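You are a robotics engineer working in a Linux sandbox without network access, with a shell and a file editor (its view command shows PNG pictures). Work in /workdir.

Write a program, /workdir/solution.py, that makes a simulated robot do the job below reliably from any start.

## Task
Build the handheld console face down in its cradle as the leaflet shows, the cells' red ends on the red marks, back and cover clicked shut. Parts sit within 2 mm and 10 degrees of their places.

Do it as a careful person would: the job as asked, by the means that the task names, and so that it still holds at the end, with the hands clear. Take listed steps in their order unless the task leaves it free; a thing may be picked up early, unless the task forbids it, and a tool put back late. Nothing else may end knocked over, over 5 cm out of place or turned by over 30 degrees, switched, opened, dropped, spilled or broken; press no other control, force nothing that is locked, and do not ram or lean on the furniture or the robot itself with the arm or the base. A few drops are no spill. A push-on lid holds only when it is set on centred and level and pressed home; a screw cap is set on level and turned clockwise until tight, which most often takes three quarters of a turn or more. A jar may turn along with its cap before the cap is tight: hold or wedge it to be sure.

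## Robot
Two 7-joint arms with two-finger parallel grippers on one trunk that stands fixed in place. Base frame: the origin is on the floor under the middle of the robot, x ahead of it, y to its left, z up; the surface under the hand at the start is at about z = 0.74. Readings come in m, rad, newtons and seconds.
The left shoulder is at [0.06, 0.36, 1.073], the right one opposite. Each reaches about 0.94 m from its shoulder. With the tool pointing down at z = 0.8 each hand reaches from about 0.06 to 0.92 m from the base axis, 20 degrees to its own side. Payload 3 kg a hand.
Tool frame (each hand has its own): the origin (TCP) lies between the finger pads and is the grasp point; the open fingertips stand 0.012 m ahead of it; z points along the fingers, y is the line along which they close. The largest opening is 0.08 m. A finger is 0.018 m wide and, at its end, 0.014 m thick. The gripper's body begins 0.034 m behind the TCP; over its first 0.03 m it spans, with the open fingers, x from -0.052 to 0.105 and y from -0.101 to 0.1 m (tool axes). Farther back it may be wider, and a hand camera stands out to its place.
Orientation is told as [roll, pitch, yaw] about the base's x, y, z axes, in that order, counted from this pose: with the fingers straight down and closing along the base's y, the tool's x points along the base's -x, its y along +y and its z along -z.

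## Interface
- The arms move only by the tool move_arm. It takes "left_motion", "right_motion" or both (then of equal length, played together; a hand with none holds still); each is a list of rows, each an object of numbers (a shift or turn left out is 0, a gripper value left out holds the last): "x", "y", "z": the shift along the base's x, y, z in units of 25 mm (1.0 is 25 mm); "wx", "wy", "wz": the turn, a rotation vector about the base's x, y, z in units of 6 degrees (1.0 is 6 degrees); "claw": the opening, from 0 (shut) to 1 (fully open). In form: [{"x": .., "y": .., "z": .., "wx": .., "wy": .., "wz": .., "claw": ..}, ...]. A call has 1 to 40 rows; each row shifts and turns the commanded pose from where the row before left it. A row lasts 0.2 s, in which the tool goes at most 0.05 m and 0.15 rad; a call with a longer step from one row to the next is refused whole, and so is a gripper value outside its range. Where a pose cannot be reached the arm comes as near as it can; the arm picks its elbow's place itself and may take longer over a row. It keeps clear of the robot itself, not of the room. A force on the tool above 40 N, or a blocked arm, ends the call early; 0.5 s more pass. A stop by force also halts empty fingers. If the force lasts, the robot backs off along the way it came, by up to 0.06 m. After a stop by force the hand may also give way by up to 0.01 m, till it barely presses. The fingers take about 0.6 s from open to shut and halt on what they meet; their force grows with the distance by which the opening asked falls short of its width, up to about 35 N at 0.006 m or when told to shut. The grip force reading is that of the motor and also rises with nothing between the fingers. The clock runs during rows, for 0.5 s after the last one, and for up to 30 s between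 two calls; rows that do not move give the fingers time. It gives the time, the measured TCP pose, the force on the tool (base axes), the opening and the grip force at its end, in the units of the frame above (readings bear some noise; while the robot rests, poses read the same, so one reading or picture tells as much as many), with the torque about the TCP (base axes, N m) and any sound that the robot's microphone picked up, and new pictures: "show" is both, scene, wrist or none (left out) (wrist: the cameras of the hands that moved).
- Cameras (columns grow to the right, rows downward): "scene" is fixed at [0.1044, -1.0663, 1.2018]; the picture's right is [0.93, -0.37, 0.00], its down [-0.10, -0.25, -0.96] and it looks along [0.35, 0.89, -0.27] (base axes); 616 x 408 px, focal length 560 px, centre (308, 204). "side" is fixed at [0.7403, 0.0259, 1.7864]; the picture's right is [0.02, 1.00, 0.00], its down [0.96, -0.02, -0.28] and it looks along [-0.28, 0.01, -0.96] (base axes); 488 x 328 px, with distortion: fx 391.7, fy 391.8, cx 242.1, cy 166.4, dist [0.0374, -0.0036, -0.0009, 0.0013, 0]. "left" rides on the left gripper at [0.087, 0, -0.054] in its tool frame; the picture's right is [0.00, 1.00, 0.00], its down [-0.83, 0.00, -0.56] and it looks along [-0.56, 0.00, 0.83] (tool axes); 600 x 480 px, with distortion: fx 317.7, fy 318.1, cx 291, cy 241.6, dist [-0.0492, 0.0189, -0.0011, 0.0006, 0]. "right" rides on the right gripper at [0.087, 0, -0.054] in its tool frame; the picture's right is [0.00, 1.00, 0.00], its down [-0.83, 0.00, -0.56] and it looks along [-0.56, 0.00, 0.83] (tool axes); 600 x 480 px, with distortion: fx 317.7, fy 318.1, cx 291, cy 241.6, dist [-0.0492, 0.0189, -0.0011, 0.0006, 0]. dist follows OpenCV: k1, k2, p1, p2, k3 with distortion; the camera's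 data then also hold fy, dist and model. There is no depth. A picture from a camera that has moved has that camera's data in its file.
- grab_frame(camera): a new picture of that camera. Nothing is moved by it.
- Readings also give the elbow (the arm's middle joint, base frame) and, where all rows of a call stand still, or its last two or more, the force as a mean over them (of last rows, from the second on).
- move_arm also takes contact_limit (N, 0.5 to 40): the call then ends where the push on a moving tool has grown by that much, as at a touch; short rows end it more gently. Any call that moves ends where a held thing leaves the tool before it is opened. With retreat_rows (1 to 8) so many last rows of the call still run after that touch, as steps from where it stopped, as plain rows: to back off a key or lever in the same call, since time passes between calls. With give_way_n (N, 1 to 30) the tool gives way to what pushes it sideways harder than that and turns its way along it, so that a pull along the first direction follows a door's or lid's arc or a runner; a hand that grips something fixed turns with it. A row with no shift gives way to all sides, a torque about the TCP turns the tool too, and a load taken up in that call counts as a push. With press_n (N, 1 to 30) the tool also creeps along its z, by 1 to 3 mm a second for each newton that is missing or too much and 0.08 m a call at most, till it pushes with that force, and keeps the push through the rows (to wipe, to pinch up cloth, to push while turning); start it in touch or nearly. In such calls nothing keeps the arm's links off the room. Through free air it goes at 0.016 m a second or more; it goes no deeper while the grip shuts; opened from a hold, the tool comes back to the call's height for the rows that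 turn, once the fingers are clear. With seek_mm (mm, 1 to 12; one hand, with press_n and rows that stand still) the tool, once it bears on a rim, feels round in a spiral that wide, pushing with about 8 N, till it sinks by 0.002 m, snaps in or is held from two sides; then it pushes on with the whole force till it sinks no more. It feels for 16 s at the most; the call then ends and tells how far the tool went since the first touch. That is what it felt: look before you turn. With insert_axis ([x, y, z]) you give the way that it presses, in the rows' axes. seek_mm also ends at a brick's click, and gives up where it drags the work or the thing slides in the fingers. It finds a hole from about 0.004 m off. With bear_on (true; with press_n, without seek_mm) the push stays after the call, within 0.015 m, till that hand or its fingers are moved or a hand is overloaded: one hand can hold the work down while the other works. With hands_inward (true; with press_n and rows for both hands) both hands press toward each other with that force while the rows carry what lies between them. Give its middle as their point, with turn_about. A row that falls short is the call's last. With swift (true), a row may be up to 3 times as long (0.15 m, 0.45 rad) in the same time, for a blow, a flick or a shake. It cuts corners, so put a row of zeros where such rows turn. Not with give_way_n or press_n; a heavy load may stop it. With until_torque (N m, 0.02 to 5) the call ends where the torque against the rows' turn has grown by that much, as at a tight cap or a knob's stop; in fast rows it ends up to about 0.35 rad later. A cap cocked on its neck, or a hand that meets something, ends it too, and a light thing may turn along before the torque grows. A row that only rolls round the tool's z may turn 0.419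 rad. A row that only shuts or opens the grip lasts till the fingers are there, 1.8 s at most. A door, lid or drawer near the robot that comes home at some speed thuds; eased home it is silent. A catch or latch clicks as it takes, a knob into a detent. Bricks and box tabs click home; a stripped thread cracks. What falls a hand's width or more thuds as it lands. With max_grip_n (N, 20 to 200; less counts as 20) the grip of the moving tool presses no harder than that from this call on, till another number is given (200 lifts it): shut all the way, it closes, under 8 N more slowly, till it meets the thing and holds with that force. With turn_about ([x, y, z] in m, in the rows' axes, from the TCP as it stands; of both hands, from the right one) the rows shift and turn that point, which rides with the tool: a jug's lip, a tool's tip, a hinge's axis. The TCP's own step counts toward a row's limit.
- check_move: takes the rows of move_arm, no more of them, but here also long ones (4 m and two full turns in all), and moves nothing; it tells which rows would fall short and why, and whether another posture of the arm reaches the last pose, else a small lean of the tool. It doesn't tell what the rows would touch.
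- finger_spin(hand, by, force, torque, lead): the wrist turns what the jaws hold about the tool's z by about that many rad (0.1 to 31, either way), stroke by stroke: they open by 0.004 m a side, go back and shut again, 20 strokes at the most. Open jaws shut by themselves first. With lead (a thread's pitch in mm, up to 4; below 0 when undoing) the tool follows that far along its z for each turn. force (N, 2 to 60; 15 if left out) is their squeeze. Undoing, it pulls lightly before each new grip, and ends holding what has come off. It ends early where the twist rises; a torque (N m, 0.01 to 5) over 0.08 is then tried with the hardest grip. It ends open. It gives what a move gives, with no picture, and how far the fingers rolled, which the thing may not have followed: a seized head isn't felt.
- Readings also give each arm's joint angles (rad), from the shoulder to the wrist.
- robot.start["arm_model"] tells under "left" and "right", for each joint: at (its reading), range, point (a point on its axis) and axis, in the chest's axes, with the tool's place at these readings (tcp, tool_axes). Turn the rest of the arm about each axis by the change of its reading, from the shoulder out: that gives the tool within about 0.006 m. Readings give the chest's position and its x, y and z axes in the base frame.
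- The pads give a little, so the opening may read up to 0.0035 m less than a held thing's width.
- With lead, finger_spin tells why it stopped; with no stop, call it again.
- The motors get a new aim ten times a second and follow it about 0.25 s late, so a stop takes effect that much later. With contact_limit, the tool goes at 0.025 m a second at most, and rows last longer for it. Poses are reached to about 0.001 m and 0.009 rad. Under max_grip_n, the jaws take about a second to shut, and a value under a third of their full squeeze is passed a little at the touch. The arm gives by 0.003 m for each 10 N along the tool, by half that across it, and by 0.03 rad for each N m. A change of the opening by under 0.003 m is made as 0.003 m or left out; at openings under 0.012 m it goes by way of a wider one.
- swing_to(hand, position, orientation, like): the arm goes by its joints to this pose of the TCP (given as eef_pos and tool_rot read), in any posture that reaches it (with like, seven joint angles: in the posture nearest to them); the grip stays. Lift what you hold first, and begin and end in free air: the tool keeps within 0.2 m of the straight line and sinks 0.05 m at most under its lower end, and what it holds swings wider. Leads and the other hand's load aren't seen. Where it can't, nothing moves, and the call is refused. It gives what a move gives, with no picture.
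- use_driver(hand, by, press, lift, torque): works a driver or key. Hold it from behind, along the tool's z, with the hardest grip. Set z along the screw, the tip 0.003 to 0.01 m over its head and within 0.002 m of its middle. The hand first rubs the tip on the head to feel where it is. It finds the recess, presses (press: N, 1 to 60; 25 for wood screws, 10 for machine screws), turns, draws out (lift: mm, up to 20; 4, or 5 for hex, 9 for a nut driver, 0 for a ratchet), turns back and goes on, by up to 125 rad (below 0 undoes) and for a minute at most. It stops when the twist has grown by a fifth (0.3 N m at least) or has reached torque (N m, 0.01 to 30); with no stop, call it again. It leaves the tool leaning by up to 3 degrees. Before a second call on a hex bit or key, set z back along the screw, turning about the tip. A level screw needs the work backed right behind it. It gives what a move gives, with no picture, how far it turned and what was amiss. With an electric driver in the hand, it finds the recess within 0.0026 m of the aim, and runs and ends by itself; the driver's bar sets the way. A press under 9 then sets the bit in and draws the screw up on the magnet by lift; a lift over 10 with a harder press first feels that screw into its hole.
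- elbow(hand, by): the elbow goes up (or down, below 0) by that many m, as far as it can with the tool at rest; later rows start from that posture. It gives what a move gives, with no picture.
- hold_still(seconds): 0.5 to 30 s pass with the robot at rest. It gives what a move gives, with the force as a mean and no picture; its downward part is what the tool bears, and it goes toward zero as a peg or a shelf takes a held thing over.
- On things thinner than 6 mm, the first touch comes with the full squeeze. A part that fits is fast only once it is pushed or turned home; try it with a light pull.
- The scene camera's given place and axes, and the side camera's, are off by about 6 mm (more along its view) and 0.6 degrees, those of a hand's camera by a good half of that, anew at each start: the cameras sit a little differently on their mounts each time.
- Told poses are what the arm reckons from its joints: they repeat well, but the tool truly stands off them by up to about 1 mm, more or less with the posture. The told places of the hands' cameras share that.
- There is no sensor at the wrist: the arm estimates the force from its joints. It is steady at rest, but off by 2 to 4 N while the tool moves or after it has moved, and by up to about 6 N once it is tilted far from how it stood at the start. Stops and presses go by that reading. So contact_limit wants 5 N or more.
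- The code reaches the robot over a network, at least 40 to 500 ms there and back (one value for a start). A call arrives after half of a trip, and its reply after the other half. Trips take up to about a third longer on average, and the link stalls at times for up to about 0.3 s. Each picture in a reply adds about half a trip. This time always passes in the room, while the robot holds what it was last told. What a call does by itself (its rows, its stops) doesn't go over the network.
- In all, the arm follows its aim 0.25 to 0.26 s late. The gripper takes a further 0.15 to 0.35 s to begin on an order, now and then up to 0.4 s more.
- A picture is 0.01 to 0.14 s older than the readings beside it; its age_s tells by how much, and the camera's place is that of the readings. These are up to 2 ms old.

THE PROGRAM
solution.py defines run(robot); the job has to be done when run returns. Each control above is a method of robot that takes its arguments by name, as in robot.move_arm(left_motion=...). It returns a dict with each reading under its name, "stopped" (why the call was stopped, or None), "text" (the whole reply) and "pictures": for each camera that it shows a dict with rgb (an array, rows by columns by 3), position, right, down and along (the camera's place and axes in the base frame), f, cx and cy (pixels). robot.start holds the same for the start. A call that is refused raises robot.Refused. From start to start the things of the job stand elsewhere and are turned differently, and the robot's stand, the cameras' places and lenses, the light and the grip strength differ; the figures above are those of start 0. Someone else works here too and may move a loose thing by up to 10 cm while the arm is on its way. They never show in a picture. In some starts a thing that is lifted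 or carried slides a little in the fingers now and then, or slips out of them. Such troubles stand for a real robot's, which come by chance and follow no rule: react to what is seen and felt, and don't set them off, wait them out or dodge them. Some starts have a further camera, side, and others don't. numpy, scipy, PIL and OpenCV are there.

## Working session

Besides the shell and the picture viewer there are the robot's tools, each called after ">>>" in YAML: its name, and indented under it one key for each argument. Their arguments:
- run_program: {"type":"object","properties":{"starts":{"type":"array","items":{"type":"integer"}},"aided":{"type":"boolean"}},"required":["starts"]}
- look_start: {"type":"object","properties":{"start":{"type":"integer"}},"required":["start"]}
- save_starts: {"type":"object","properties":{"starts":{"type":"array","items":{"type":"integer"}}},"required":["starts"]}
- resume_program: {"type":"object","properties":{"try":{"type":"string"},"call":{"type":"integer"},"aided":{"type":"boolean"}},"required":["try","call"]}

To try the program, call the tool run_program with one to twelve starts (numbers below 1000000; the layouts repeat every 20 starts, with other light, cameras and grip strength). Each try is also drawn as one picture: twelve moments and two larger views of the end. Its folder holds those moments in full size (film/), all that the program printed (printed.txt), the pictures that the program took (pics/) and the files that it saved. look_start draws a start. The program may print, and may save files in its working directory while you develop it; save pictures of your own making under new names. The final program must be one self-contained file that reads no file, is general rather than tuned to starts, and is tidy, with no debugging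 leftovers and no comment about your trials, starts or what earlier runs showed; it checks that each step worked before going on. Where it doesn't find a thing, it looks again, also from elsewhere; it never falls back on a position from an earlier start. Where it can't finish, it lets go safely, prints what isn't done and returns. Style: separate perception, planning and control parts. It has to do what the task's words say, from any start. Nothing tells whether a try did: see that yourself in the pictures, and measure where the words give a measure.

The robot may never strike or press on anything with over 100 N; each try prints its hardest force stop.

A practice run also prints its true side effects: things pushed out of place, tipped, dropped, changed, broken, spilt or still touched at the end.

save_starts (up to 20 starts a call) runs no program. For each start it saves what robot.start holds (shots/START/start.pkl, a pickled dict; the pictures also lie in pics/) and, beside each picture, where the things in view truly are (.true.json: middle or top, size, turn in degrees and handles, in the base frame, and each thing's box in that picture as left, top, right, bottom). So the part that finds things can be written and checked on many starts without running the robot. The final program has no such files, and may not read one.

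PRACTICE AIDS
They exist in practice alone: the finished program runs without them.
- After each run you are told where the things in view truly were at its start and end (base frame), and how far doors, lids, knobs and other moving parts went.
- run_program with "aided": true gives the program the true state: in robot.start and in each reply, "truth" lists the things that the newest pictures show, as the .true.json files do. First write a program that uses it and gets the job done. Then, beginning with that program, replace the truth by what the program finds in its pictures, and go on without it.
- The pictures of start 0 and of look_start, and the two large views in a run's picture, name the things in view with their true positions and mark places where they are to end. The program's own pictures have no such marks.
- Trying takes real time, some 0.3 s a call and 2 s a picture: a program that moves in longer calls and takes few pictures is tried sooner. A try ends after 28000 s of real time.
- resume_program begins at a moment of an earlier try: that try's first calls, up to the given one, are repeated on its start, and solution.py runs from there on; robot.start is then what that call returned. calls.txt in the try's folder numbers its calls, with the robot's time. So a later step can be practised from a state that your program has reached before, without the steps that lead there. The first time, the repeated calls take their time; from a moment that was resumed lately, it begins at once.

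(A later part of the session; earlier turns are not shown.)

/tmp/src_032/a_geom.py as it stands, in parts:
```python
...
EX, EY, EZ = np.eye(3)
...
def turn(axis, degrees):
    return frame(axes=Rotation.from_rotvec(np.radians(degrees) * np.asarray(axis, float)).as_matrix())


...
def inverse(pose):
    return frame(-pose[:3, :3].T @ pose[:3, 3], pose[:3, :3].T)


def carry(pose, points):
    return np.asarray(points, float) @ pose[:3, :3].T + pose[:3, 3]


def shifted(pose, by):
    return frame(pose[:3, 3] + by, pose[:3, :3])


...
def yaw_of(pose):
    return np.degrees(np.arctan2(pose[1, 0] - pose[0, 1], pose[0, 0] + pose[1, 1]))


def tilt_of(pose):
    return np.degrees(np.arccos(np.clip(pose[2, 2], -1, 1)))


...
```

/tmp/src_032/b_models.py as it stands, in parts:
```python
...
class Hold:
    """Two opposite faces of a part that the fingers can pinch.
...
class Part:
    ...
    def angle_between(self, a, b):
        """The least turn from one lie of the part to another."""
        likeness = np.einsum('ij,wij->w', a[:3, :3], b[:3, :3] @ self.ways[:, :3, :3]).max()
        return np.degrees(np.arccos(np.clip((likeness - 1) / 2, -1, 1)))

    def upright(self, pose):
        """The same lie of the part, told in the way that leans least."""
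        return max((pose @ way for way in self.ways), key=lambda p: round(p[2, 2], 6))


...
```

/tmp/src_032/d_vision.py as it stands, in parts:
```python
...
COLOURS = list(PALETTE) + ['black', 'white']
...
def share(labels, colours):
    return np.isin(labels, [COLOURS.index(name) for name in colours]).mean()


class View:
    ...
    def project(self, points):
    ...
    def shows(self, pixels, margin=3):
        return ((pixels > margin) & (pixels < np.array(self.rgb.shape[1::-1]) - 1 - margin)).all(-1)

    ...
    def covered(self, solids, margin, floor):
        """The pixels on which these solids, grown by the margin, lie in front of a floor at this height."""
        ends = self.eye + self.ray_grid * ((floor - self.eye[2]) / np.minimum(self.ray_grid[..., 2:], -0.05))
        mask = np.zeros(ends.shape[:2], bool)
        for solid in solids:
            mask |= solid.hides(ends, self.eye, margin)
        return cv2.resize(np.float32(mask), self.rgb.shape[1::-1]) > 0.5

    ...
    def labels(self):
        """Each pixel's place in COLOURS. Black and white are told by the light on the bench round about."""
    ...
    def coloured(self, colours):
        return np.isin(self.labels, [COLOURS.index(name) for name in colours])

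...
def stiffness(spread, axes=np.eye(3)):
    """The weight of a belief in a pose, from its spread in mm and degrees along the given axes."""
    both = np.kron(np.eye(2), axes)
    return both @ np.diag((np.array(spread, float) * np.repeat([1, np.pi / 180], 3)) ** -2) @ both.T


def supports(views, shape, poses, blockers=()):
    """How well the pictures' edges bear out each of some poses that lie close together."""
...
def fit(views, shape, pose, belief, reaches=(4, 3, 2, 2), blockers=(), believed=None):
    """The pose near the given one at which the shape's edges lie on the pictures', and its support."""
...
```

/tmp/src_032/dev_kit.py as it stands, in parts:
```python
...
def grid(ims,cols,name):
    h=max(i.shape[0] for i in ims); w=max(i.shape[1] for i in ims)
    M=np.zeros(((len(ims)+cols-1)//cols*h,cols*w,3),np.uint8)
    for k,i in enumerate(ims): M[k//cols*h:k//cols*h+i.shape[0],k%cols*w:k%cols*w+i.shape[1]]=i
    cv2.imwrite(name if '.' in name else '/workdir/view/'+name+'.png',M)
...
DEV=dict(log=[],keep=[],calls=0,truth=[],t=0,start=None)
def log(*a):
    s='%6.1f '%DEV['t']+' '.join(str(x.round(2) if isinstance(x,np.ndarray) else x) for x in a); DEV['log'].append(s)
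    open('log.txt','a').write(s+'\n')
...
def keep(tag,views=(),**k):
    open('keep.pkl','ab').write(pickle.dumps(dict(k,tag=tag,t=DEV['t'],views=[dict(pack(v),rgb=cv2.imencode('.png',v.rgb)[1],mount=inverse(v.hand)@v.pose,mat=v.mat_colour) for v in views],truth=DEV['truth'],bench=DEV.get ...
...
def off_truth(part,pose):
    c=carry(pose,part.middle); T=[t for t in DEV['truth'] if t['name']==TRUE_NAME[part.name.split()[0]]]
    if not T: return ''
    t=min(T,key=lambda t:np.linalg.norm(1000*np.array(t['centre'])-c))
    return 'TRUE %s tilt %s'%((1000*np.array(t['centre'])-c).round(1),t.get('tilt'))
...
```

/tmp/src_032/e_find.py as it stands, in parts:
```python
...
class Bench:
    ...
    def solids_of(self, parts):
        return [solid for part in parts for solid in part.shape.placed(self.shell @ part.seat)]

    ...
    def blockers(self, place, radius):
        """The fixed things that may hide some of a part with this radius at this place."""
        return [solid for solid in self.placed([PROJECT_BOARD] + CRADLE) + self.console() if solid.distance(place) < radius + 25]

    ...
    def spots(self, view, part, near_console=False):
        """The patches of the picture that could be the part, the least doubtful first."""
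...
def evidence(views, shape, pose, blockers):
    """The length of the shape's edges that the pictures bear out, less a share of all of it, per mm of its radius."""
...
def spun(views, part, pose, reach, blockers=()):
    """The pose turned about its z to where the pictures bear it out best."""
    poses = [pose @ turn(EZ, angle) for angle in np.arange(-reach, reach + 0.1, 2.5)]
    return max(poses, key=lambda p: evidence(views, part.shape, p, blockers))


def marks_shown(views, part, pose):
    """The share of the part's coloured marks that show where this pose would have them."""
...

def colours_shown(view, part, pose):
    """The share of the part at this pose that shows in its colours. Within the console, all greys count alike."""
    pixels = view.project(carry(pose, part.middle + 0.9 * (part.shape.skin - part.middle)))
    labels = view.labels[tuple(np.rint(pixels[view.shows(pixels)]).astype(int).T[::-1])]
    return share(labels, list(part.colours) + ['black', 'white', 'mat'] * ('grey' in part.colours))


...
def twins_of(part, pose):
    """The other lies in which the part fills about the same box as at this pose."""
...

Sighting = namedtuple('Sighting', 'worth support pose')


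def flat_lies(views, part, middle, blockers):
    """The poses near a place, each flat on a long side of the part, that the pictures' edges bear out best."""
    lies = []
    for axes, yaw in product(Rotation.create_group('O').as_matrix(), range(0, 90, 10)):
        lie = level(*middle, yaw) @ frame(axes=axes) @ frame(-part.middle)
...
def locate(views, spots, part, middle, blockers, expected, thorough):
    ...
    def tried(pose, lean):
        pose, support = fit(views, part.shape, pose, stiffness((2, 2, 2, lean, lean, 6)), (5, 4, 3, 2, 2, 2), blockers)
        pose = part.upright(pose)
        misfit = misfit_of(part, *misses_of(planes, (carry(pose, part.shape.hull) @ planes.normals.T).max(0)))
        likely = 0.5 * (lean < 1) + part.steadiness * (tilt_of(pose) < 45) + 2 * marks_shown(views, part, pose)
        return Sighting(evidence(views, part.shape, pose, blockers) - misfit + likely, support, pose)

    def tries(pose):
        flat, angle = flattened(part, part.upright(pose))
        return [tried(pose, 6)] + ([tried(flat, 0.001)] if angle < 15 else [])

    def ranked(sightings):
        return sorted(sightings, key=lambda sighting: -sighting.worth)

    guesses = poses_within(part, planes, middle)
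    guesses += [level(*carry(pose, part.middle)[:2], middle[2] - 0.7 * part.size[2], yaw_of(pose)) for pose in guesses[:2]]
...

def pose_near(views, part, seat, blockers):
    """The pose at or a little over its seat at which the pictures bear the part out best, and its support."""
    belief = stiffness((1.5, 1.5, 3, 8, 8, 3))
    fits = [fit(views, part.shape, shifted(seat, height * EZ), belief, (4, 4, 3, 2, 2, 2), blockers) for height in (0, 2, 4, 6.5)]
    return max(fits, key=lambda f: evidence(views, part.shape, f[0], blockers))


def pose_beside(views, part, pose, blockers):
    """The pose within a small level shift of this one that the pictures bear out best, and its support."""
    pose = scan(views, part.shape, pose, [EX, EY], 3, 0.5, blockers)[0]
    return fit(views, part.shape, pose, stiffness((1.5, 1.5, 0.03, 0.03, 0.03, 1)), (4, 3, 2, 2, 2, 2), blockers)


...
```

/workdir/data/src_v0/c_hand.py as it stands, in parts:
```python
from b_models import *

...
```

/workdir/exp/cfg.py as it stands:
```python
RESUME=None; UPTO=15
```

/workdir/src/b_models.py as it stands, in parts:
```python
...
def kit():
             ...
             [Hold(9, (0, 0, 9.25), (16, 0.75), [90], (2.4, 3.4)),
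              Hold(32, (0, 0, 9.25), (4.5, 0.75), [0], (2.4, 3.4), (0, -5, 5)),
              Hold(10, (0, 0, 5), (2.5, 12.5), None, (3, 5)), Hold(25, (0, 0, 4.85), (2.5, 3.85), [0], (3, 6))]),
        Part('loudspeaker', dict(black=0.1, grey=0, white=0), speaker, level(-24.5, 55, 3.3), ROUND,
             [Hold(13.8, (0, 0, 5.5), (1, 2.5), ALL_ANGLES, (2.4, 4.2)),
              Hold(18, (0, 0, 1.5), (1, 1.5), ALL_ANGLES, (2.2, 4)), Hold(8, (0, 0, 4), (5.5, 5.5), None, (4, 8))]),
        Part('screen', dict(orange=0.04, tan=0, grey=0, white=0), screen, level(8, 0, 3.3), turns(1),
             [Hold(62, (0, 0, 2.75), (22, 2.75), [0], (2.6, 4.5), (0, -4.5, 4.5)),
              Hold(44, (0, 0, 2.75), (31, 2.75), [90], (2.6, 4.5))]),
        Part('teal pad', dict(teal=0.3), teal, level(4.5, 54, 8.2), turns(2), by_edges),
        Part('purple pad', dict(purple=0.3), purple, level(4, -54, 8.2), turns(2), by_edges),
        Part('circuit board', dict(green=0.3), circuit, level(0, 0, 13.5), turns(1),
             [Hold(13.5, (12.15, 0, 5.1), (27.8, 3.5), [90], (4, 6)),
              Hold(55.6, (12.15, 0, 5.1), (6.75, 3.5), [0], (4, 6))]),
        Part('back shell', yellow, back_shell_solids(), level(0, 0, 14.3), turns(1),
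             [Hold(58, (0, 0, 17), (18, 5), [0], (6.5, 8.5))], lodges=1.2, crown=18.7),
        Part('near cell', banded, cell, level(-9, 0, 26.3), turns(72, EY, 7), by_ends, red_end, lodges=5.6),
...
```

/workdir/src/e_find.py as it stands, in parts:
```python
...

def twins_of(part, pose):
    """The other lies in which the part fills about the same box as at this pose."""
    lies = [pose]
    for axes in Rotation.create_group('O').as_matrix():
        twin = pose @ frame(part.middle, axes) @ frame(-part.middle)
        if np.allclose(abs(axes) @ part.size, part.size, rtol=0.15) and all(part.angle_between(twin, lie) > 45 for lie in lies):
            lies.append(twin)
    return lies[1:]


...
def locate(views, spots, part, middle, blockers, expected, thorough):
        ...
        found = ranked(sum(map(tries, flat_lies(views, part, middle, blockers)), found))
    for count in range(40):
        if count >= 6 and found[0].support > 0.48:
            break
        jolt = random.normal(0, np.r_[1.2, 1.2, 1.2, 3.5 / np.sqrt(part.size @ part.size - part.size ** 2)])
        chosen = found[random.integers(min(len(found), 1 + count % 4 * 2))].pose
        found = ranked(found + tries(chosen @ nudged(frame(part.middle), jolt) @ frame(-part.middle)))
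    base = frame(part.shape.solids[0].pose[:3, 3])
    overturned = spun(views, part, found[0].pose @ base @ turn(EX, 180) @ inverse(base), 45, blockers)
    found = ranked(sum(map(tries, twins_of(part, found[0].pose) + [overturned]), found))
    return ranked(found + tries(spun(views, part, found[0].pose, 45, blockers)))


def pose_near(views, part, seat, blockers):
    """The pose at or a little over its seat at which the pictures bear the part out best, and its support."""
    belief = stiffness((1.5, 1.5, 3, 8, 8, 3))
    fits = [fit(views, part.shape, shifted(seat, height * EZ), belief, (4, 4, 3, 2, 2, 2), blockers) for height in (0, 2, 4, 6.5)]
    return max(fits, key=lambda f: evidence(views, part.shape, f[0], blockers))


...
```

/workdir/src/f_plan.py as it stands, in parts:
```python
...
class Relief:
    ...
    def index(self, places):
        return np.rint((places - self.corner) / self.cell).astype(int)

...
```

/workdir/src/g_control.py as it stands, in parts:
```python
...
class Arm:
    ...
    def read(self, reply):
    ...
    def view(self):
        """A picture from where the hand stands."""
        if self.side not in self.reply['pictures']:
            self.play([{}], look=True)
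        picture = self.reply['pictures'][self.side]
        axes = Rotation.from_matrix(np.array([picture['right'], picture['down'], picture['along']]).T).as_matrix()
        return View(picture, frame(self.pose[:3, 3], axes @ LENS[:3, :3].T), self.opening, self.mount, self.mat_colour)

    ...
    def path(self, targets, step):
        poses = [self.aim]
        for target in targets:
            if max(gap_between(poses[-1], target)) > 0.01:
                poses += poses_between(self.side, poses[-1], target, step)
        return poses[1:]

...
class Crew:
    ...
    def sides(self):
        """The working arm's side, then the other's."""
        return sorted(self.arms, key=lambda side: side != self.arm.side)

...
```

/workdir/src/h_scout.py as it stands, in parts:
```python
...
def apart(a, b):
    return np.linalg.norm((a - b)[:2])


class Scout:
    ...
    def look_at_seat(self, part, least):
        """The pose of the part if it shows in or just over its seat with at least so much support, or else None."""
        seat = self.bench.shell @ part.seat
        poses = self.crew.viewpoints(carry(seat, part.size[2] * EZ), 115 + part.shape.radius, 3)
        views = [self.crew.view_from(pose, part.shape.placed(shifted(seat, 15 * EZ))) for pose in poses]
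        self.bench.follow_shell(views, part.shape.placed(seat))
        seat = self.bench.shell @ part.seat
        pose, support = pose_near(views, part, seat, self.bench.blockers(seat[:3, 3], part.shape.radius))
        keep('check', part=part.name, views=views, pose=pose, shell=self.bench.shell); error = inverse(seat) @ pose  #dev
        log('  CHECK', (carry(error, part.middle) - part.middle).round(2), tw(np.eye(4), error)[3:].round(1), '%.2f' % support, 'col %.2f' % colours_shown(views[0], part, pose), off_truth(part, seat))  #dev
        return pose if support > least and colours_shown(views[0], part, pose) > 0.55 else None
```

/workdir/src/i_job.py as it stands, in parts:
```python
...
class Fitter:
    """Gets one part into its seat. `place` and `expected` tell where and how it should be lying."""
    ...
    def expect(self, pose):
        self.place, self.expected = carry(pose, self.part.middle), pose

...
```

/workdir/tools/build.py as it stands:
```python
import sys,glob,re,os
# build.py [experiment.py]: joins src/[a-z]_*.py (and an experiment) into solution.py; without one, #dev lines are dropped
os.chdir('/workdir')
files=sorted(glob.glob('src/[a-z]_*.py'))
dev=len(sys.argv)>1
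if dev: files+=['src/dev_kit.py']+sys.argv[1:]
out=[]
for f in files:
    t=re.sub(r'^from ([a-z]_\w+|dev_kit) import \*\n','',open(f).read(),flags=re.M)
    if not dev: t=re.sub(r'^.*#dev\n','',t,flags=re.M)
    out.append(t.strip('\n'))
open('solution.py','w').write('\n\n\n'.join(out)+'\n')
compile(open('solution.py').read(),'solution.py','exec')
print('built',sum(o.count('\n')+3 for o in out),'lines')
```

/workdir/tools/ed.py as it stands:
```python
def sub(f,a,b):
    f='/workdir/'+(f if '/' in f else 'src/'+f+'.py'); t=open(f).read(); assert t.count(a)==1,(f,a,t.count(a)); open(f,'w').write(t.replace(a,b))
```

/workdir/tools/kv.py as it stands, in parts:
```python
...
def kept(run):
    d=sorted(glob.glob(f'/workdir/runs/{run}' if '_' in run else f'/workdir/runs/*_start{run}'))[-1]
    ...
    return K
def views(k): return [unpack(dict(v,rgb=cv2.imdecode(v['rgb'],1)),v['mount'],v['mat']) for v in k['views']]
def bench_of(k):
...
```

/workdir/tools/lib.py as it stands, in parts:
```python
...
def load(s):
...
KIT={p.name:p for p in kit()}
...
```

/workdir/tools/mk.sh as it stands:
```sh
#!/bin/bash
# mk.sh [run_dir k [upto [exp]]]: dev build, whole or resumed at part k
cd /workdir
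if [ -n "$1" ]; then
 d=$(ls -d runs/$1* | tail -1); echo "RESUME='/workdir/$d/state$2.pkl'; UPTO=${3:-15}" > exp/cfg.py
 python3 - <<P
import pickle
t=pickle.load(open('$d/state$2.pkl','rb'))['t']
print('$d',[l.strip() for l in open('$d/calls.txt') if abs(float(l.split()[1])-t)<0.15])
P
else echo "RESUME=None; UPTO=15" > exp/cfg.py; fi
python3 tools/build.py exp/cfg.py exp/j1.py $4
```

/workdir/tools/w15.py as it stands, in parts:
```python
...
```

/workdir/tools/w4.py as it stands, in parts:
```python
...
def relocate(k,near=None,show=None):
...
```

```bash
cd /workdir/tools; cat > /tmp/e1.py <<'E'
from ed import sub
sub('b_models',"""              Hold(44, (0, 0, 2.75), (31, 2.75), [90], (2.6, 4.5))]),""","""              Hold(44, (0, 0, 2.75), (31, 2.75), [90], (2.6, 4.5))], [('orange', (13.6, 0, 5.5))]),""")
sub('e_find','''def twins_of(part, pose):
    """The other lies in which the part fills about the same box as at this pose."""''','''def twins_of(part, pose, leeway):
    """The other lies in which the part fills the same box as at this pose, give or take a share of its sides."""''')
sub('e_find',"np.allclose(abs(axes) @ part.size, part.size, rtol=0.15)","np.allclose(abs(axes) @ part.size, part.size, leeway)")
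sub('e_find','''    overturned = spun(views, part, found[0].pose @ base @ turn(EX, 180) @ inverse(base), 45, blockers)
    found = ranked(sum(map(tries, twins_of(part, found[0].pose) + [overturned]), found))
    return ranked(found + tries(spun(views, part, found[0].pose, 45, blockers)))
''','''    for _ in range(4):
        best = found[0]
        overturned = spun(views, part, best.pose @ base @ turn(EX, 180) @ inverse(base), 45, blockers)
        found = ranked(sum(map(tries, twins_of(part, best.pose, 0.15) + [overturned]), found))
        found = ranked(found + tries(spun(views, part, found[0].pose, 45, blockers)))
        if found[0].worth < best.worth + 0.1:
            break
    return found
''')
sub('e_find','''    belief = stiffness((1.5, 1.5, 3, 8, 8, 3))
    fits = [fit(views, part.shape, shifted(seat, height * EZ), belief, (4, 4, 3, 2, 2, 2), blockers) for height in (0, 2, 4, 6.5)]
    return max(fits, key=lambda f: evidence(views, part.shape, f[0], blockers))
''','''    fits = [fit_nearby(views, part, shifted(seat, height * EZ), blockers) for height in (0, 2, 4, 6.5)]
    return max(fits, key=lambda f: evidence(views, part.shape, f[0], blockers))


def seems_reversed(views, part, pose, blockers):
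    """Whether the pictures bear the part out better when it is turned half round or over."""
    def worth(lie):
        return evidence(views, part.shape, lie, blockers) + 2 * marks_shown(views, part, lie)

    return any(worth(fit_nearby(views, part, twin, blockers)[0]) > worth(pose) for twin in twins_of(part, pose, 0.001))
''')
sub('e_find','''def pose_near(views''','''def fit_nearby(views, part, pose, blockers):
    return fit(views, part.shape, pose, stiffness((1.5, 1.5, 3, 8, 8, 3)), (4, 4, 3, 2, 2, 2), blockers)


def pose_near(views''')
sub('h_scout','''        """The pose of the part if it shows in or just over its seat with at least so much support, or else None."""''','''        """The part's pose if it shows the right way round in or just over its seat, with so much support; or else None."""''')
sub('h_scout','''        pose, support = pose_near(views, part, seat, self.bench.blockers(seat[:3, 3], part.shape.radius))
''','''        blockers = self.bench.blockers(seat[:3, 3], part.shape.radius)
        pose, support = pose_near(views, part, seat, blockers)
''')
sub('h_scout','''        return pose if support > least and colours_shown(views[0], part, pose) > 0.55 else None
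''','''        shows = support > least and colours_shown(views[0], part, pose) > 0.55
        if shows and seems_reversed(views, part, pose, blockers): log('  REVERSED')  #dev
        return pose if shows and not seems_reversed(views, part, pose, blockers) else None
''')
E
PYTHONPATH=. python3 /tmp/e1.py; OMP_NUM_THREADS=1 python3 w15.py 2>&1 | head -4; grep -n "" ../runs/043_start96/log.txt | sed -n '/SCREEN/,/TEAL/p' | cut -c1-200; awk '$2>860 && $2<890' ../runs/043_start96/calls.txt | cut -c1-100; cat ../exp/j1.py
```

```text
[{'name': 'screen module', 'centre': [0.752, 0.005, 0.776], 'size': [0.062, 0.044, 0.006], 'yaw': -89.0, 'tilt': 14, 'foot_top_z': [0.768, 0.784]}]
5.66 0.66 ev 3.58 tilt 14 yaw 1 [752.39   4.75 776.29]
5.66 0.66 ev 3.58 tilt 14 yaw 1 [752.39   4.75 776.29]
5.65 0.66 ev 3.57 tilt 14 yaw 1 [752.37   4.66 776.3 ]
143: 726.0 SCREEN
144: 742.0   seen left [  68.3 -189.9    0.9] tilt 0 doubt 0.12 sup 0.63 worth 3.96 n3 TRUE [-0.4 -0.5  0.4] tilt 0
145: 748.9   plan SEAT right w 62 open 71 lean 0>0 yaw 0>0 drop 3.1 tcp [-4.5  0.  15.1]  
146: 755.0    shell [ 0.37 -0.1   0.07  0.02 -0.06  0.11] 0.50
147: 760.0    refined [ 0.31  0.15  0.02  0.   -0.01 -0.55] 0.57
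148: 762.8    settle 0 [ 0.22 -0.34  0.28] [-0.   -0.11  0.26]
149: 765.0    gripped 61.0 of 62.0 20.0
150: 766.6    lifted [ 0.05  0.05 -0.9  -0.2  -0.04  0.03] 0.60 61.0
151: 769.4      >> stopped in row 9 (right hand): the held thing left the tool; the commanded pose is now the measured one
152: 769.4   SETBACK the part did not get where it should
153: 782.5    shell [ 0.02 -0.11  0.11 -0.01  0.03  0.09] 0.45
154: 782.5   CHECK [-0.48  0.67 -0.21] [ 0.8 -0.4  0. ] 0.21 col 0.93 TRUE [  6.7 -36.2   9.7] tilt 14
155: 803.6   seen right [ 15.7 -36.4  13.4] tilt 14 doubt 0.96 sup 0.55 worth 3.22 n4 TRUE [-0.4  0.2 -0.3] tilt 14
156: 832.4   plan SEAT left w 62 open 71 lean 14>0 yaw -179>-0 drop 3.1 tcp [-4.5  0.  15.1]  
157: 838.2    shell [-0.19 -0.27 -0.18 -0.03 -0.01  0.52] 0.51
158: 847.2    refined [-0.15 -0.03  0.04 -0.   -0.    0.38] 0.53
159: 850.7    settle 0 [0.05 0.46 0.13] [-0.01  0.02  0.15]
160: 852.9    gripped 61.0 of 62.0 20.2
161: 854.5    lifted [ 0.01  0.06 -0.27  0.12 -0.09 -0.19] 0.48 61.0
162: 864.2    hover [ 0.07  0.02 -0.05  0.06  0.07 -0.02] 0.56 61.0
163: 869.2    settle 4 [-0.2   0.13  0.38] [-0.31  0.32 -0.  ]
164: 870.0    hover [ 0.11 -0.03 -0.09 -0.    0.09 -0.15] 0.52 61.0
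165: 870.0    down [-0.12  0.31  3.52 -0.31  0.32 -0.  ] [-0.5 -0.2 -1.4] entry 3.3 drop 3.3
166: 882.1    shell [-0.41 -0.48 -0.19  0.03  0.28  0.44] 0.49
167: 882.1   CHECK [-0.23 -0.08  0.39] [-0.  -0.1 -0. ] 0.56 col 1.00 TRUE [0.1 0.2 0.1] tilt 0
168: 882.1 TEAL PAD
310 863.4 s move_arm
311 864.2 s move_arm
312 865.5 s move_arm
313 866.8 s move_arm
314 868.0 s move_arm
315 869.2 s move_arm
316 870.0 s move_arm
317 871.5 s move_arm
318 872.9 s move_arm
319 876.6 s move_arm
320 878.7 s move_arm
321 882.1 s move_arm
def save_state(sc,k):
    pickle.dump(dict(k=k,t=DEV['t'],arms={s:(a.mount,a.offset,a.mat_colour,a.easy_posture) for s,a in sc.crew.arms.items()},side=sc.crew.arm.side,shell=sc.bench.shell,cradle=sc.bench.cradle,boxes=[(x.pose,x.half) for x in sc.bench.boxes],
        emptied=sc.emptied,overview=[dict(pack(v),rgb=cv2.imencode('.png',v.rgb)[1],mount=inverse(v.hand)@v.pose,mat=v.mat_colour) for v in sc.overview]),open('state%d.pkl'%k,'wb'))
def load_state(sc,f,parts):
    D=pickle.load(open(f,'rb'))
    for s,(m,o,c,*e) in D['arms'].items():
        a=sc.crew.arms[s]; a.mount,a.mat_colour=m,c; a.correct(o); a.easy_posture=e[0] if e else dict(left=[0.14,-0.164,0.099,2.197,0.017,1.107,0.23],right=[0.365,-0.089,0.091,2.36,0.01,0.869,0.447])[s]
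    sc.crew.arm=sc.crew.arms[D['side']]; sc.bench.shell=D['shell']; sc.bench.cradle=D.get('cradle',D['shell']); sc.bench.boxes=[Solid(p,h) for p,h in D['boxes']]; sc.bench.seated+=parts[:D['k']]; sc.emptied=D['emptied']
    sc.overview=[unpack(dict(v,rgb=cv2.imdecode(v['rgb'],1)),v['mount'],v['mat']) for v in D['overview']]
real_run=run
def run(robot):
    import traceback
    try:
        if not RESUME: real_run(robot)
        else:
            crew=Crew(robot,TABLE_HEIGHT); sc=Scout(crew); bench=DEV['bench']=crew.bench; parts=kit(); load_state(sc,RESUME,parts)
            for k in range(len(bench.seated),UPTO):
                log(parts[k].name.upper()); save_state(sc,k)
                crew.persist(Fitter(sc,parts[k]).step,24,'seat'); bench.seated.append(parts[k])
            crew.stand_clear()
    except Exception: log(traceback.format_exc()); print('CRASH',traceback.format_exc()[-300:])
    dump(); print(len(DEV['bench'].seated),'parts, t',DEV['t'],'setbacks',sum('SETBACK' in l for l in DEV['log']))
```

```bash
cd /workdir; cat > exp/fs2.py <<'E'
# dev only: the first Fitter begins as after putting the part in; the lower hand is the working one
real_init=Fitter.__init__
def init(self,scout,part):
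    real_init(self,scout,part)
    if not DEV.get('fs'):
        DEV['fs']=1; self.moves=1; self.expect(self.bench.shell@part.seat)
        self.crew.arm=min(self.crew.arms.values(),key=lambda a:a.pose[2,3])
Fitter.__init__=init
E
tools/mk.sh 043_start96 7 8 exp/fs2.py
```

```text
runs/043_start96 ['276 726.0 s move_arm']
built 2274 lines
```

>>> resume_program:
  try: "043_start96"
  call: 318
  aided: true

```text
start 96: the program ran to its end; ended at 1001 s after 39 calls; force stops 0; side effects: none; picture: runs/044_start96/film.png
truly, at the start (base frame, m): cross key middle [0.571, -0.296, 0.759], turned -28.0 degrees; round key middle [0.624, -0.191, 0.759], turned 133.0 degrees; round key middle [0.553, 0.01, 0.759], turned 123.0 degrees; start key strip middle [0.663, -0.207, 0.759], turned -117.0 degrees; shoulder key middle [0.659, 0.023, 0.759], turned -72.0 degrees; shoulder key middle [0.626, -0.056, 0.759], turned -82.0 degrees; rubber pad middle [0.722, -0.139, 0.764], turned -90.0 degrees; rubber pad middle [0.722, -0.239, 0.764], turned -90.0 degrees; screen module middle [0.807, -0.149, 0.764], turned -90.0 degrees; loudspeaker middle [0.813, -0.329, 0.744], turned 14.0 degrees; circuit board middle [0.692, 0.271, 0.767], turned -90.0 degrees; back shell middle [0.821, 0.326, 0.765], turned -4.0 degrees; penlight cell middle [0.596, 0.216, 0.766], turned -90.0 degrees; penlight cell middle [0.596, 0.126, 0.766], turned -90.0 degrees; cell cover middle [0.678, 0.396, 0.763], turned 35.0 degrees; patch lead middle [0.605, -0.456, 0.743]
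truly, at the end (base frame, m): cross key middle [0.741, -0.013, 0.763], turned 0.0 degrees; round key middle [0.748, 0.103, 0.763], turned 152.0 degrees; round key middle [0.735, 0.087, 0.763], turned 143.0 degrees; start key strip middle [0.71, 0.041, 0.763], turned -90.0 degrees; shoulder key middle [0.776, 0.095, 0.768], turned -89.0 degrees; shoulder key middle [0.776, -0.013, 0.768], turned -90.0 degrees; rubber pad middle [0.722, -0.139, 0.764], turned -90.0 degrees; rubber pad middle [0.722, -0.239, 0.764], turned -90.0 degrees; screen module middle [0.745, 0.041, 0.766], turned 90.0 degrees; loudspeaker middle [0.713, 0.096, 0.767], turned 53.0 degrees; circuit board middle [0.692, 0.271, 0.767], turned -90.0 degrees; back shell middle [0.821, 0.326, 0.765], turned -4.0 degrees; penlight cell middle [0.596, 0.216, 0.766], turned -90.0 degrees; penlight cell middle [0.596, 0.126, 0.766], turned -90.0 degrees; cell cover middle [0.678, 0.396, 0.763], turned 35.0 degrees; phono plug middle [0.699, -0.435, 0.746], turned -90.0 degrees
CRASH   pose = self.look()
  File "solution.py", line 1958, in look
    pose = self.scout.find(self.part, self.place, self.expected, self.moves > 0, bool(self.failed))
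  File "solution.py", line 1846, in find
    raise DeadEnd(f'the {part.name} was not found')
<run_path>.DeadEnd: the screen was not found

7 parts, t 1000.8 setbacks 0
```

```bash
cd /workdir; cut -c1-200 runs/044_start96/log.txt | head -40; cd tools; python3 kv.py 044_start96 check,nothing,seen,lost screen 0:2000 -1
```

```text
 872.9 SCREEN
 882.4    shell [-0.35 -0.46 -0.2  -0.05  0.24  0.44] 0.50
 882.4   CHECK [-0.21 -0.2   0.41] [ 0.2 -0.2 -0. ] 0.54 col 1.00 TRUE [0.  0.1 0.1] tilt 0
 882.4   REVERSED
 888.8   nothing at [ 8.3  -0.39  6.09]
 890.9   nothing at [-0.3  -0.45 11.8 ]
 900.4   nothing at [  77.87 -186.59   -2.15]
 932.4   nothing at [ 8.3  -0.39  6.09]
 934.5   nothing at [-0.3  -0.45 11.8 ]
 938.2   nothing at [  74.57 -189.69   -2.15]
 968.0   nothing at [ 8.3  -0.39  6.09]
 970.0   nothing at [-0.3  -0.45 11.8 ]
 974.1   nothing at [  73.07 -189.11   -2.15]
1000.8 Traceback (most recent call last):
  File "solution.py", line 2259, in run
    crew.persist(Fitter(sc,parts[k]).step,24,'seat'); bench.seated.append(parts[k])
    ~~~~~~~~~~~~^^^^^^^^^^^^^^^^^^^^^^^^^^^^^^^^^^^^
  File "solution.py", line 1671, in persist
    if step():
       ~~~~^^
  File "solution.py", line 1934, in step
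    pose = self.look()
  File "solution.py", line 1958, in look
    pose = self.scout.find(self.part, self.place, self.expected, self.moves > 0, bool(self.failed))
  File "solution.py", line 1846, in find
    raise DeadEnd(f'the {part.name} was not found')
<run_path>.DeadEnd: the screen was not found

1000.8 peak MB 199
12
```

View /workdir/view/kv.png

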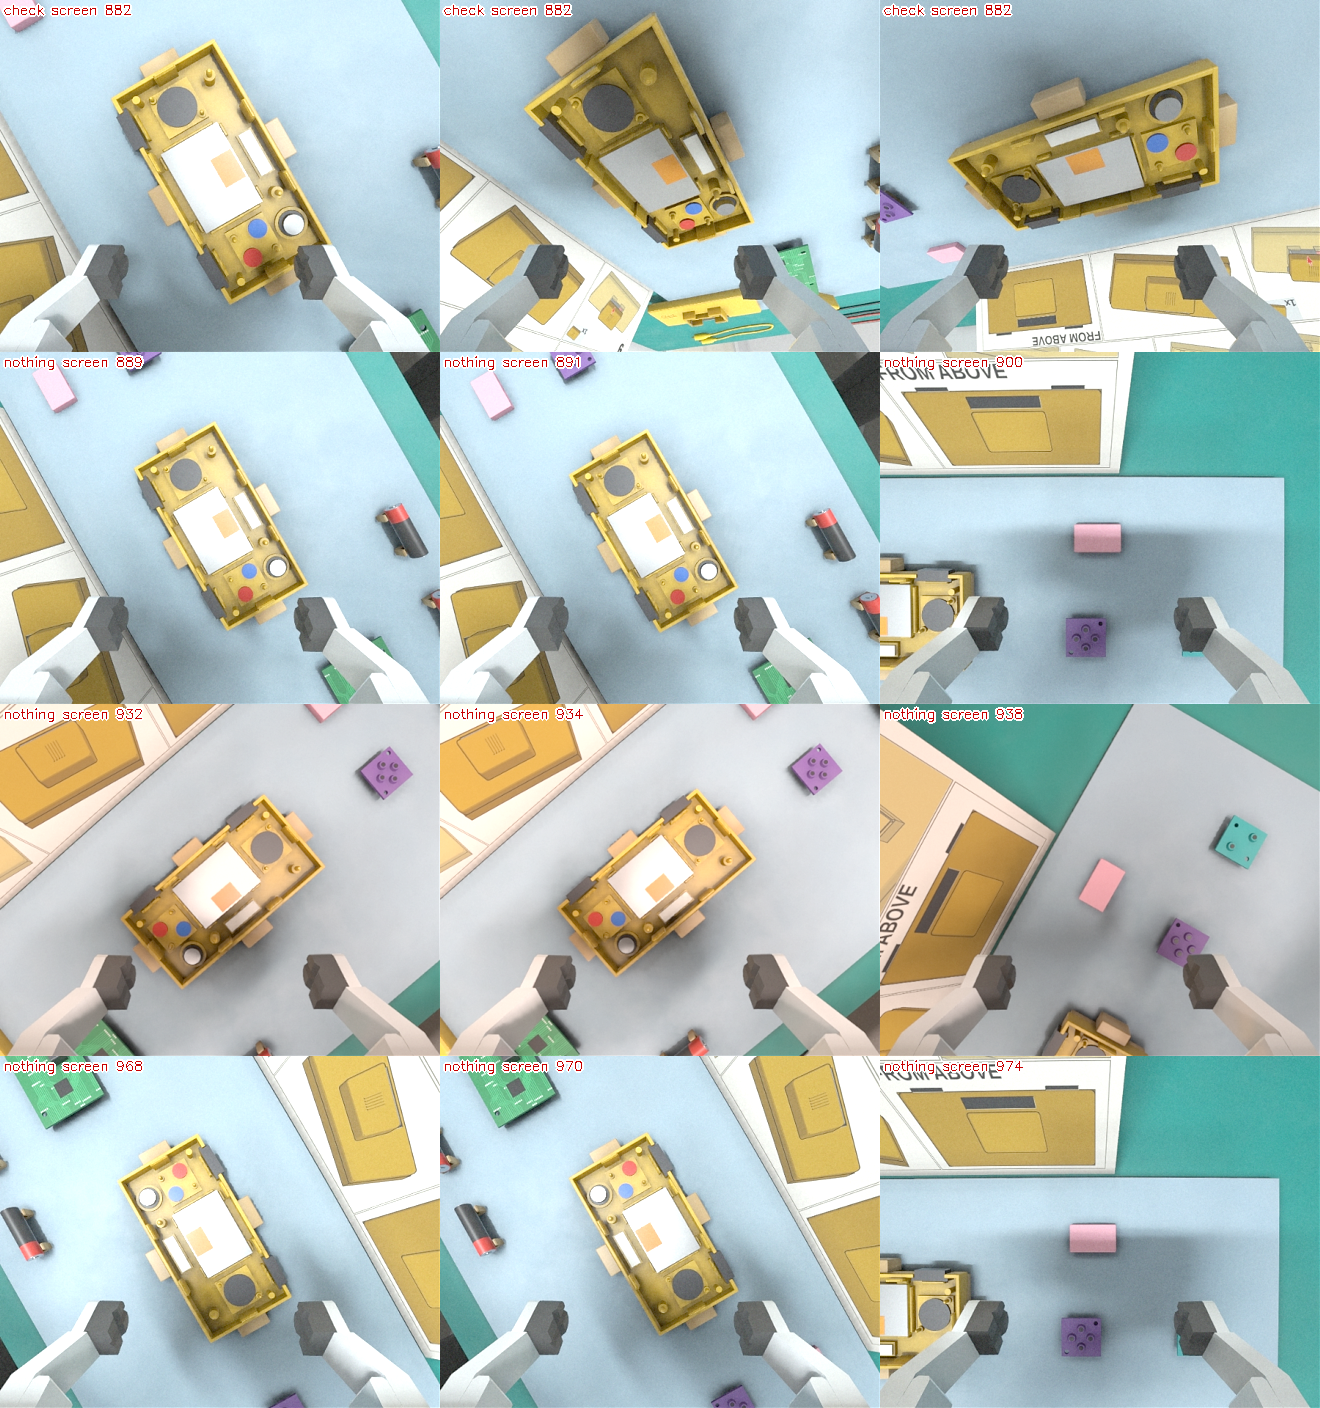

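```bash
cd /workdir/tools; cat > w18.py <<'E'
# labels on the empty window and on the seated screen
from kv import *
import os,collections
runs=[d for d in sorted(glob.glob('/workdir/runs/0[234]*_start*')) if os.path.exists(d+'/keep.pkl') and d.split('/')[-1]>='027']
P=np.array([(x,y,0) for x in np.arange(-9,26,2.) for y in np.arange(-26,27,2.)])
R=collections.defaultdict(list)
for d in runs:
    for k in kept(d.split('/')[-1]):
        if k['tag']!='check' or k['part'] not in ('start key strip','cross key','screen'): continue
        B=bench_of(k); B.shell=k['shell']
        for n,v in enumerate(views(k)):
            px=v.project(carry(B.shell,P+(0,0,8.8 if k['part']=='screen' else 2.5))); px=px[v.shows(px)]
            L=v.labels[tuple(np.rint(px).astype(int).T[::-1])]
            R[k['part']=='screen',n==0].append([share(L,[c]) for c in COLOURS])
for key,A in sorted(R.items()):
    A=np.array(A); print('screen' if key[0] else 'window','top' if key[1] else 'oblique',len(A))
    for i,c in enumerate(COLOURS):
        if A[:,i].max()>0.1: print('   ',c,np.percentile(A[:,i],[0,5,25,50,75,95,100]).round(2))
E
OMP_NUM_THREADS=1 python3 w18.py; cat w10.py
```

```text
window oblique 150
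    mat [0.   0.   0.   0.   0.   0.05 0.5 ]
    grey [0.   0.   0.   0.   0.   0.24 0.63]
    tan [0.   0.   0.   0.   0.01 0.04 0.1 ]
    black [0.01 0.72 0.97 0.99 1.   1.   1.  ]
window top 75
    mat [0.   0.   0.   0.03 0.2  0.54 0.58]
    grey [0.   0.   0.   0.24 0.41 0.57 0.75]
    black [0.02 0.09 0.23 0.61 1.   1.   1.  ]
    white [0.   0.   0.   0.   0.03 0.17 0.21]
screen oblique 58
    grey [0.   0.   0.17 0.39 0.73 0.78 0.8 ]
    yellow [0.   0.   0.   0.   0.   0.   0.12]
    orange [0.   0.12 0.14 0.14 0.14 0.15 0.16]
    black [0.   0.   0.   0.14 0.58 0.68 0.81]
    white [0.   0.01 0.05 0.06 0.11 0.83 0.86]
screen top 29
    tan [0.   0.   0.02 0.02 0.02 0.1  0.14]
    orange [0.   0.   0.13 0.14 0.14 0.14 0.15]
    black [0.  0.  0.  0.  0.  0.  0.6]
    white [0.38 0.81 0.84 0.84 0.85 0.86 0.86]
# regression of all near-console sightings: w10.py [run prefix...]
from w4 import *
from multiprocessing import Pool
import os
F='/workdir/data/near.pkl'
if len(sys.argv)>1 and sys.argv[1]=='gather':
    D=[]
    for d in sorted(glob.glob('/workdir/runs/02[4-9]*')+glob.glob('/workdir/runs/0[3-9]*')):
        for k in kept(d.split('/')[-1]) if os.path.exists(d+'/keep.pkl') else []:
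            if k['tag'] in('seen','lost') and k.get('near') and k['truth']:
                part=KIT[k['part']]; T=[t for t in k['truth'] if t['name']==TRUE_NAME[part.name.split()[0]] and apart(1000*np.array(t['centre']),k['place'])<12+part.shape.radius/2]
                if T and not any(o['run']==d.split('/')[-1] and o['part']==k['part'] and o['truth'][0]['centre']==T[0]['centre'] and n>0 for n,o in enumerate([o for o in D if o['run']==d.split('/')[-1] and o['part']==k['part']])): D.append(dict(k,run=d.split('/')[-1],truth=T))
    pickle.dump(D,open(F,'wb')); print(len(D)); sys.exit()
D=pickle.load(open(F,'rb'))
def one(i):
    k=D[i]; part=KIT[k['part']]; t0=time.time(); g,S=relocate(k,True); T=k['truth'][0]; t=T.get('tilt') or 0
    return i,sum(map(bool,S)),g and (tilt_of(g.pose),t,g.support,g.worth,np.linalg.norm(carry(g.pose,part.middle)-1000*np.array(T['centre'])),time.time()-t0)
I=[i for i,k in enumerate(D) if eval(sys.argv[1] if len(sys.argv)>1 else '1',dict(k=k,i=i,n=k['part']))]
with Pool(2) as p: R=p.map(one,I,1)
bad=0
for i,n,r in R:
    if r is None or abs(r[0]-r[1])>8 and 'cell' not in D[i]['part'] or r[2]+.1*r[3]<0.47 or r[4]>2.8: bad+=1; print(i,D[i]['run'],D[i]['part'],round(D[i]['t']),n,r and np.round(r,2))
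print(len(R),'bad',bad,np.mean([r for _,_,r in R if r],0))
```

```bash
cd /workdir/tools; export OMP_NUM_THREADS=1; python3 w10.py gather; cp -r ../src /tmp/src_pre45; cat > /tmp/e2.py <<'E'
from ed import sub
sub('e_find','''def fit_nearby(views, part, pose, blockers):
    return fit(views, part.shape, pose, stiffness((1.5, 1.5, 3, 8, 8, 3)), (4, 4, 3, 2, 2, 2), blockers)


''','')
s=open('/workdir/src/e_find.py').read()
a=s.index('def pose_near'); b=s.index('def pose_beside')
s=s[:a]+'''def pose_near(views, part, seat, blockers):
    """The pose at or a little over its seat, whichever way round, that the pictures bear out best, and its support."""
    def tried(pose):
        pose, support = fit(views, part.shape, pose, stiffness((1.5, 1.5, 3, 8, 8, 3)), (4, 4, 3, 2, 2, 2), blockers)
        return Sighting(evidence(views, part.shape, pose, blockers) + likelihood(views, part, pose), support, pose)

    best = ranked([tried(shifted(seat, height * EZ)) for height in (0, 2, 4, 6.5)])[0]
    best = ranked([best] + [tried(part.upright(twin)) for twin in twins_of(part, best.pose, 0.001)])[0]
    return best.pose, best.support


'''+s[b:]
open('/workdir/src/e_find.py','w').write(s)
sub('e_find','''    def ranked(sightings):
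        return sorted(sightings, key=lambda sighting: -sighting.worth)

''','')
sub('e_find','''Sighting = namedtuple('Sighting', 'worth support pose')

''','''Sighting = namedtuple('Sighting', 'worth support pose')


def ranked(sightings):
    return sorted(sightings, key=lambda sighting: -sighting.worth)

''')
sub('e_find','''        likely = 0.5 * (lean < 1) + part.steadiness * (tilt_of(pose) < 45) + 2 * marks_shown(views, part, pose)
''','''        likely = 0.5 * (lean < 1) + likelihood(views, part, pose)
''')
sub('e_find','''def colours_shown(''','''def likelihood(views, part, pose):
    """What speaks for a pose beside the edges: a flat part is seldom turned over, and marks tell its ends apart."""
    return part.steadiness * (tilt_of(pose) < 45) + 2 * marks_shown(views, part, pose)


def colours_shown(''')
sub('h_scout','''        """The part's pose if it shows the right way round in or just over its seat, with so much support; or else None."""''','''        """The pose of the part if it shows in or just over its seat with at least so much support, or else None."""''')
sub('h_scout','''        blockers = self.bench.blockers(seat[:3, 3], part.shape.radius)
        pose, support = pose_near(views, part, seat, blockers)
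''','''        pose, support = pose_near(views, part, seat, self.bench.blockers(seat[:3, 3], part.shape.radius))
''')
sub('h_scout','''        shows = support > least and colours_shown(views[0], part, pose) > 0.55
        if shows and seems_reversed(views, part, pose, blockers): log('  REVERSED')  #dev
        return pose if shows and not seems_reversed(views, part, pose, blockers) else None
''','''        marked = not part.marks or marks_shown(views, part, pose) > 0.3
        return pose if support > least and marked and colours_shown(views[0], part, pose) > 0.55 else None
''')
E
PYTHONPATH=. python3 /tmp/e2.py; timeout 560 python3 w10.py > /tmp/w10_a.txt; cat /tmp/w10_a.txt
```

```text
113
```

```bash
cd /workdir/tools; export OMP_NUM_THREADS=1; cat w4.py | head -20; (python3 w10.py > /tmp/w10_a.txt 2>&1 &) ; sleep 570; cat /tmp/w10_a.txt; pgrep -fa w10
```

```text
# re-locates the kept sightings: w4.py RUN part t0:t1 [near]
from kv import *
def relocate(k,near=None,show=None):
    part=KIT[k['part']]; V=views(k); B=bench_of(k); place=k['place']; near=k.get('near',False) if near is None else near
    top=[s for s in B.spots(V[0],part,near) if apart(s.middle,place)<15+part.shape.radius/2]
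    if top: place=min(top,key=lambda s:apart(s.middle,place)).middle
    S=[B.spot_at(v,part,place,near) for v in V]
    g=locate(V,S,part,place,B.blockers(place,part.shape.radius),k.get('expected'),near)[0] if sum(map(bool,S))>0 else None
    if show is not None:
        for v,s in zip(V,S):
            w=copy(v); w.rgb=v.rgb.copy()
            if s:
                cv2.polylines(w.rgb,[s.outline],True,(0,255,0),1)
                for p in s.outline[s.cut]: w.rgb[p[1],p[0]]=(255,0,0)
            show.append(label(draw(w,[(part.shape,g.pose)] if g else [],place,part.shape.radius*1.15+14,330),'%s %.0f d%.2f'%(k['part'],k['t'],s.doubt if s else -1)))
    return g,S
if __name__=='__main__':
    ims=[]; rng=[float(x) for x in sys.argv[3].split(':')]
    for k in kept(sys.argv[1]):
        if k['tag'] in('seen','lost') and any(p in k['part'] for p in sys.argv[2].split(',')) and rng[0]<=k['t']<=rng[1]:
```

```bash
cd /workdir/tools; export OMP_NUM_THREADS=1; cp -r ../src /tmp/src_45a; cat > /tmp/e3.py <<'E'
from ed import sub
sub('e_find','''            unlike = dark * ('grey' not in part.colours) + self.solids_of(other for other in parts if other not in like)
            shells = covered(plastic, -2) & ~covered(unlike, 2)
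            alike = covered(dark * ('grey' in part.colours) + self.solids_of(like), 1.5)
''','''            unlike = dark * ('grey' not in part.colours) + self.solids_of(other for other in parts if other not in like)
            on_dark = covered(dark * ('grey' in part.colours), 1.5)
            stands_out = on_dark & view.coloured(part.colours.keys() - {'grey', 'black'})
            shells = covered(plastic, -2) & ~covered(unlike, 2) & ~stands_out
            alike = covered(self.solids_of(like), 1.5) | on_dark & ~stands_out
''')
E
PYTHONPATH=. python3 /tmp/e3.py; cat > w19.py <<'E'
from w4 import *
ims=[]
for k in kept('044_start96'):
    if k['tag']=='nothing' and k['near']:
        B=bench_of(k); v=views(k)[0]; part=KIT['screen']; print(k['t'],[(round(s.doubt,2),carry(inverse(B.shell),s.middle).round(1)) for s in B.spots(v,part,True)])
    if k['tag']=='check':
        k['place']=carry(k['pose'],part.middle if 0 else KIT['screen'].middle); g,S=relocate(k,True,ims); print(g.worth,g.support,yaw_of(g.pose),[bool(s) for s in S])
grid(ims,3,'kv')
E
python3 w19.py; sleep 120; cat /tmp/w10_a.txt; pgrep -fa w10
```

```text
5.520947241777101 0.6683515634884516 -179.73513219056056 [True, True, True]
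888.8 [(np.float64(0.57), array([ 7.5, -0. , 11.8]))]
890.9 [(np.float64(0.3), array([ 7.6,  0.1, 11.8]))]
932.4 [(np.float64(0.07), array([ 8.4,  0.1, 11.8]))]
934.5 [(np.float64(0.87), array([ 8.4, -0.1, 11.8]))]
968.0 [(np.float64(0.57), array([ 8.5,  0.1, 11.8]))]
970.0 [(np.float64(0.07), array([ 8.4,  0. , 11.8]))]
25 026_start49 far cell 1432 4 [  0.   160.     0.46   3.53  18.89  10.65]
62 027_start50 right shoulder key 759 4 [93.35 85.    0.42  1.34  1.17 20.14]
63 027_start50 right shoulder key 888 6 [85.34 85.    0.38  0.3   2.8  27.79]
64 027_start50 right shoulder key 961 5 [94.33 85.    0.35  0.43  2.69 30.03]
65 027_start50 right shoulder key 1429 2 [ 0.    0.    0.23 -1.12  8.09 22.84]
71 027_start51 right shoulder key 2206 1 [ 0.    0.    0.12 -0.67 16.75 22.24]
85 027_start58 red key 386 4 [90.   98.    0.32  0.49  0.42  7.89]
86 027_start58 red key 494 6 [90.   98.    0.3   0.81  0.65 11.03]
87 027_start58 red key 1355 6 [90.   97.    0.32  0.57  0.6  11.43]
89 027_start58 left shoulder key 2150 4 [ 90.   114.     0.4    0.59   3.43  19.63]
90 027_start58 right shoulder key 2313 6 [ 90.   113.     0.34   0.59   3.28  29.71]
91 027_start58 right shoulder key 2441 5 [ 90.   113.     0.35   0.88   2.57  33.06]
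113 bad 12 [34.86 44.55  0.51  3.04  1.24 10.11]
```

```bash
cd /workdir/tools; export OMP_NUM_THREADS=1; timeout 400 python3 w10.py "n in ('screen','loudspeaker','start key strip')"; cat > w20.py <<'E'
# pose_near anew on the 'check' records: which differ from the kept result
from kv import *
import os
from multiprocessing import Pool
runs=[d for d in sorted(glob.glob('/workdir/runs/0[234]*_start*')) if os.path.exists(d+'/keep.pkl') and d.split('/')[-1]>='027']
def one(d):
    out=[]; n=0
    for k in kept(d.split('/')[-1]):
        if k['tag']!='check': continue
        part=KIT[k['part']]; B=bench_of(k); B.shell=k['shell']; seat=B.shell@part.seat; V=views(k); bl=B.blockers(seat[:3,3],part.shape.radius); n+=1
        p,s=pose_near(V,part,seat,bl); s0=supports(V,part.shape,[k['pose']],bl)[0]; DEV['truth']=k['truth']
        ok0=s0>0.3 and colours_shown(V[0],part,k['pose'])>0.55
        ok=s>0.3 and colours_shown(V[0],part,p)>0.55 and (not part.marks or marks_shown(V,part,p)>0.3)
        if ok!=ok0 or ok and (part.angle_between(p,k['pose'])>4 or np.linalg.norm(carry(p,part.middle)-carry(k['pose'],part.middle))>0.7):
            out.append('%s %s %.0f ok %s>%s sup %.2f>%.2f angle %.0f %s'%(d[-11:],k['part'],k['t'],ok0,ok,s0,s,part.angle_between(p,k['pose']),off_truth(part,p)))
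    return n,out
with Pool(2) as P: R=P.map(one,runs,1)
print(sum(r[0] for r in R)); print('\n'.join(sum((r[1] for r in R),[])))
E
timeout 400 python3 w20.py
```

```text
16 bad 0 [25.88 26.06  0.58  3.87  0.64  6.58]
582
031_start69 far cell 1104 ok True>True sup 0.45>0.45 angle 1 TRUE [0.5 0.8 0.4] tilt 6
043_start96 screen 882 ok True>True sup 0.56>0.68 angle 180 TRUE [ 0.3  0.2 -0.3] tilt 0
044_start96 screen 882 ok True>True sup 0.54>0.66 angle 180 TRUE [ 0.2  0.3 -0.3] tilt 0
```

```bash
cd /workdir; tools/mk.sh 043_start96 7 8 exp/fs2.py
```

```text
runs/043_start96 ['276 726.0 s move_arm']
built 2273 lines
```

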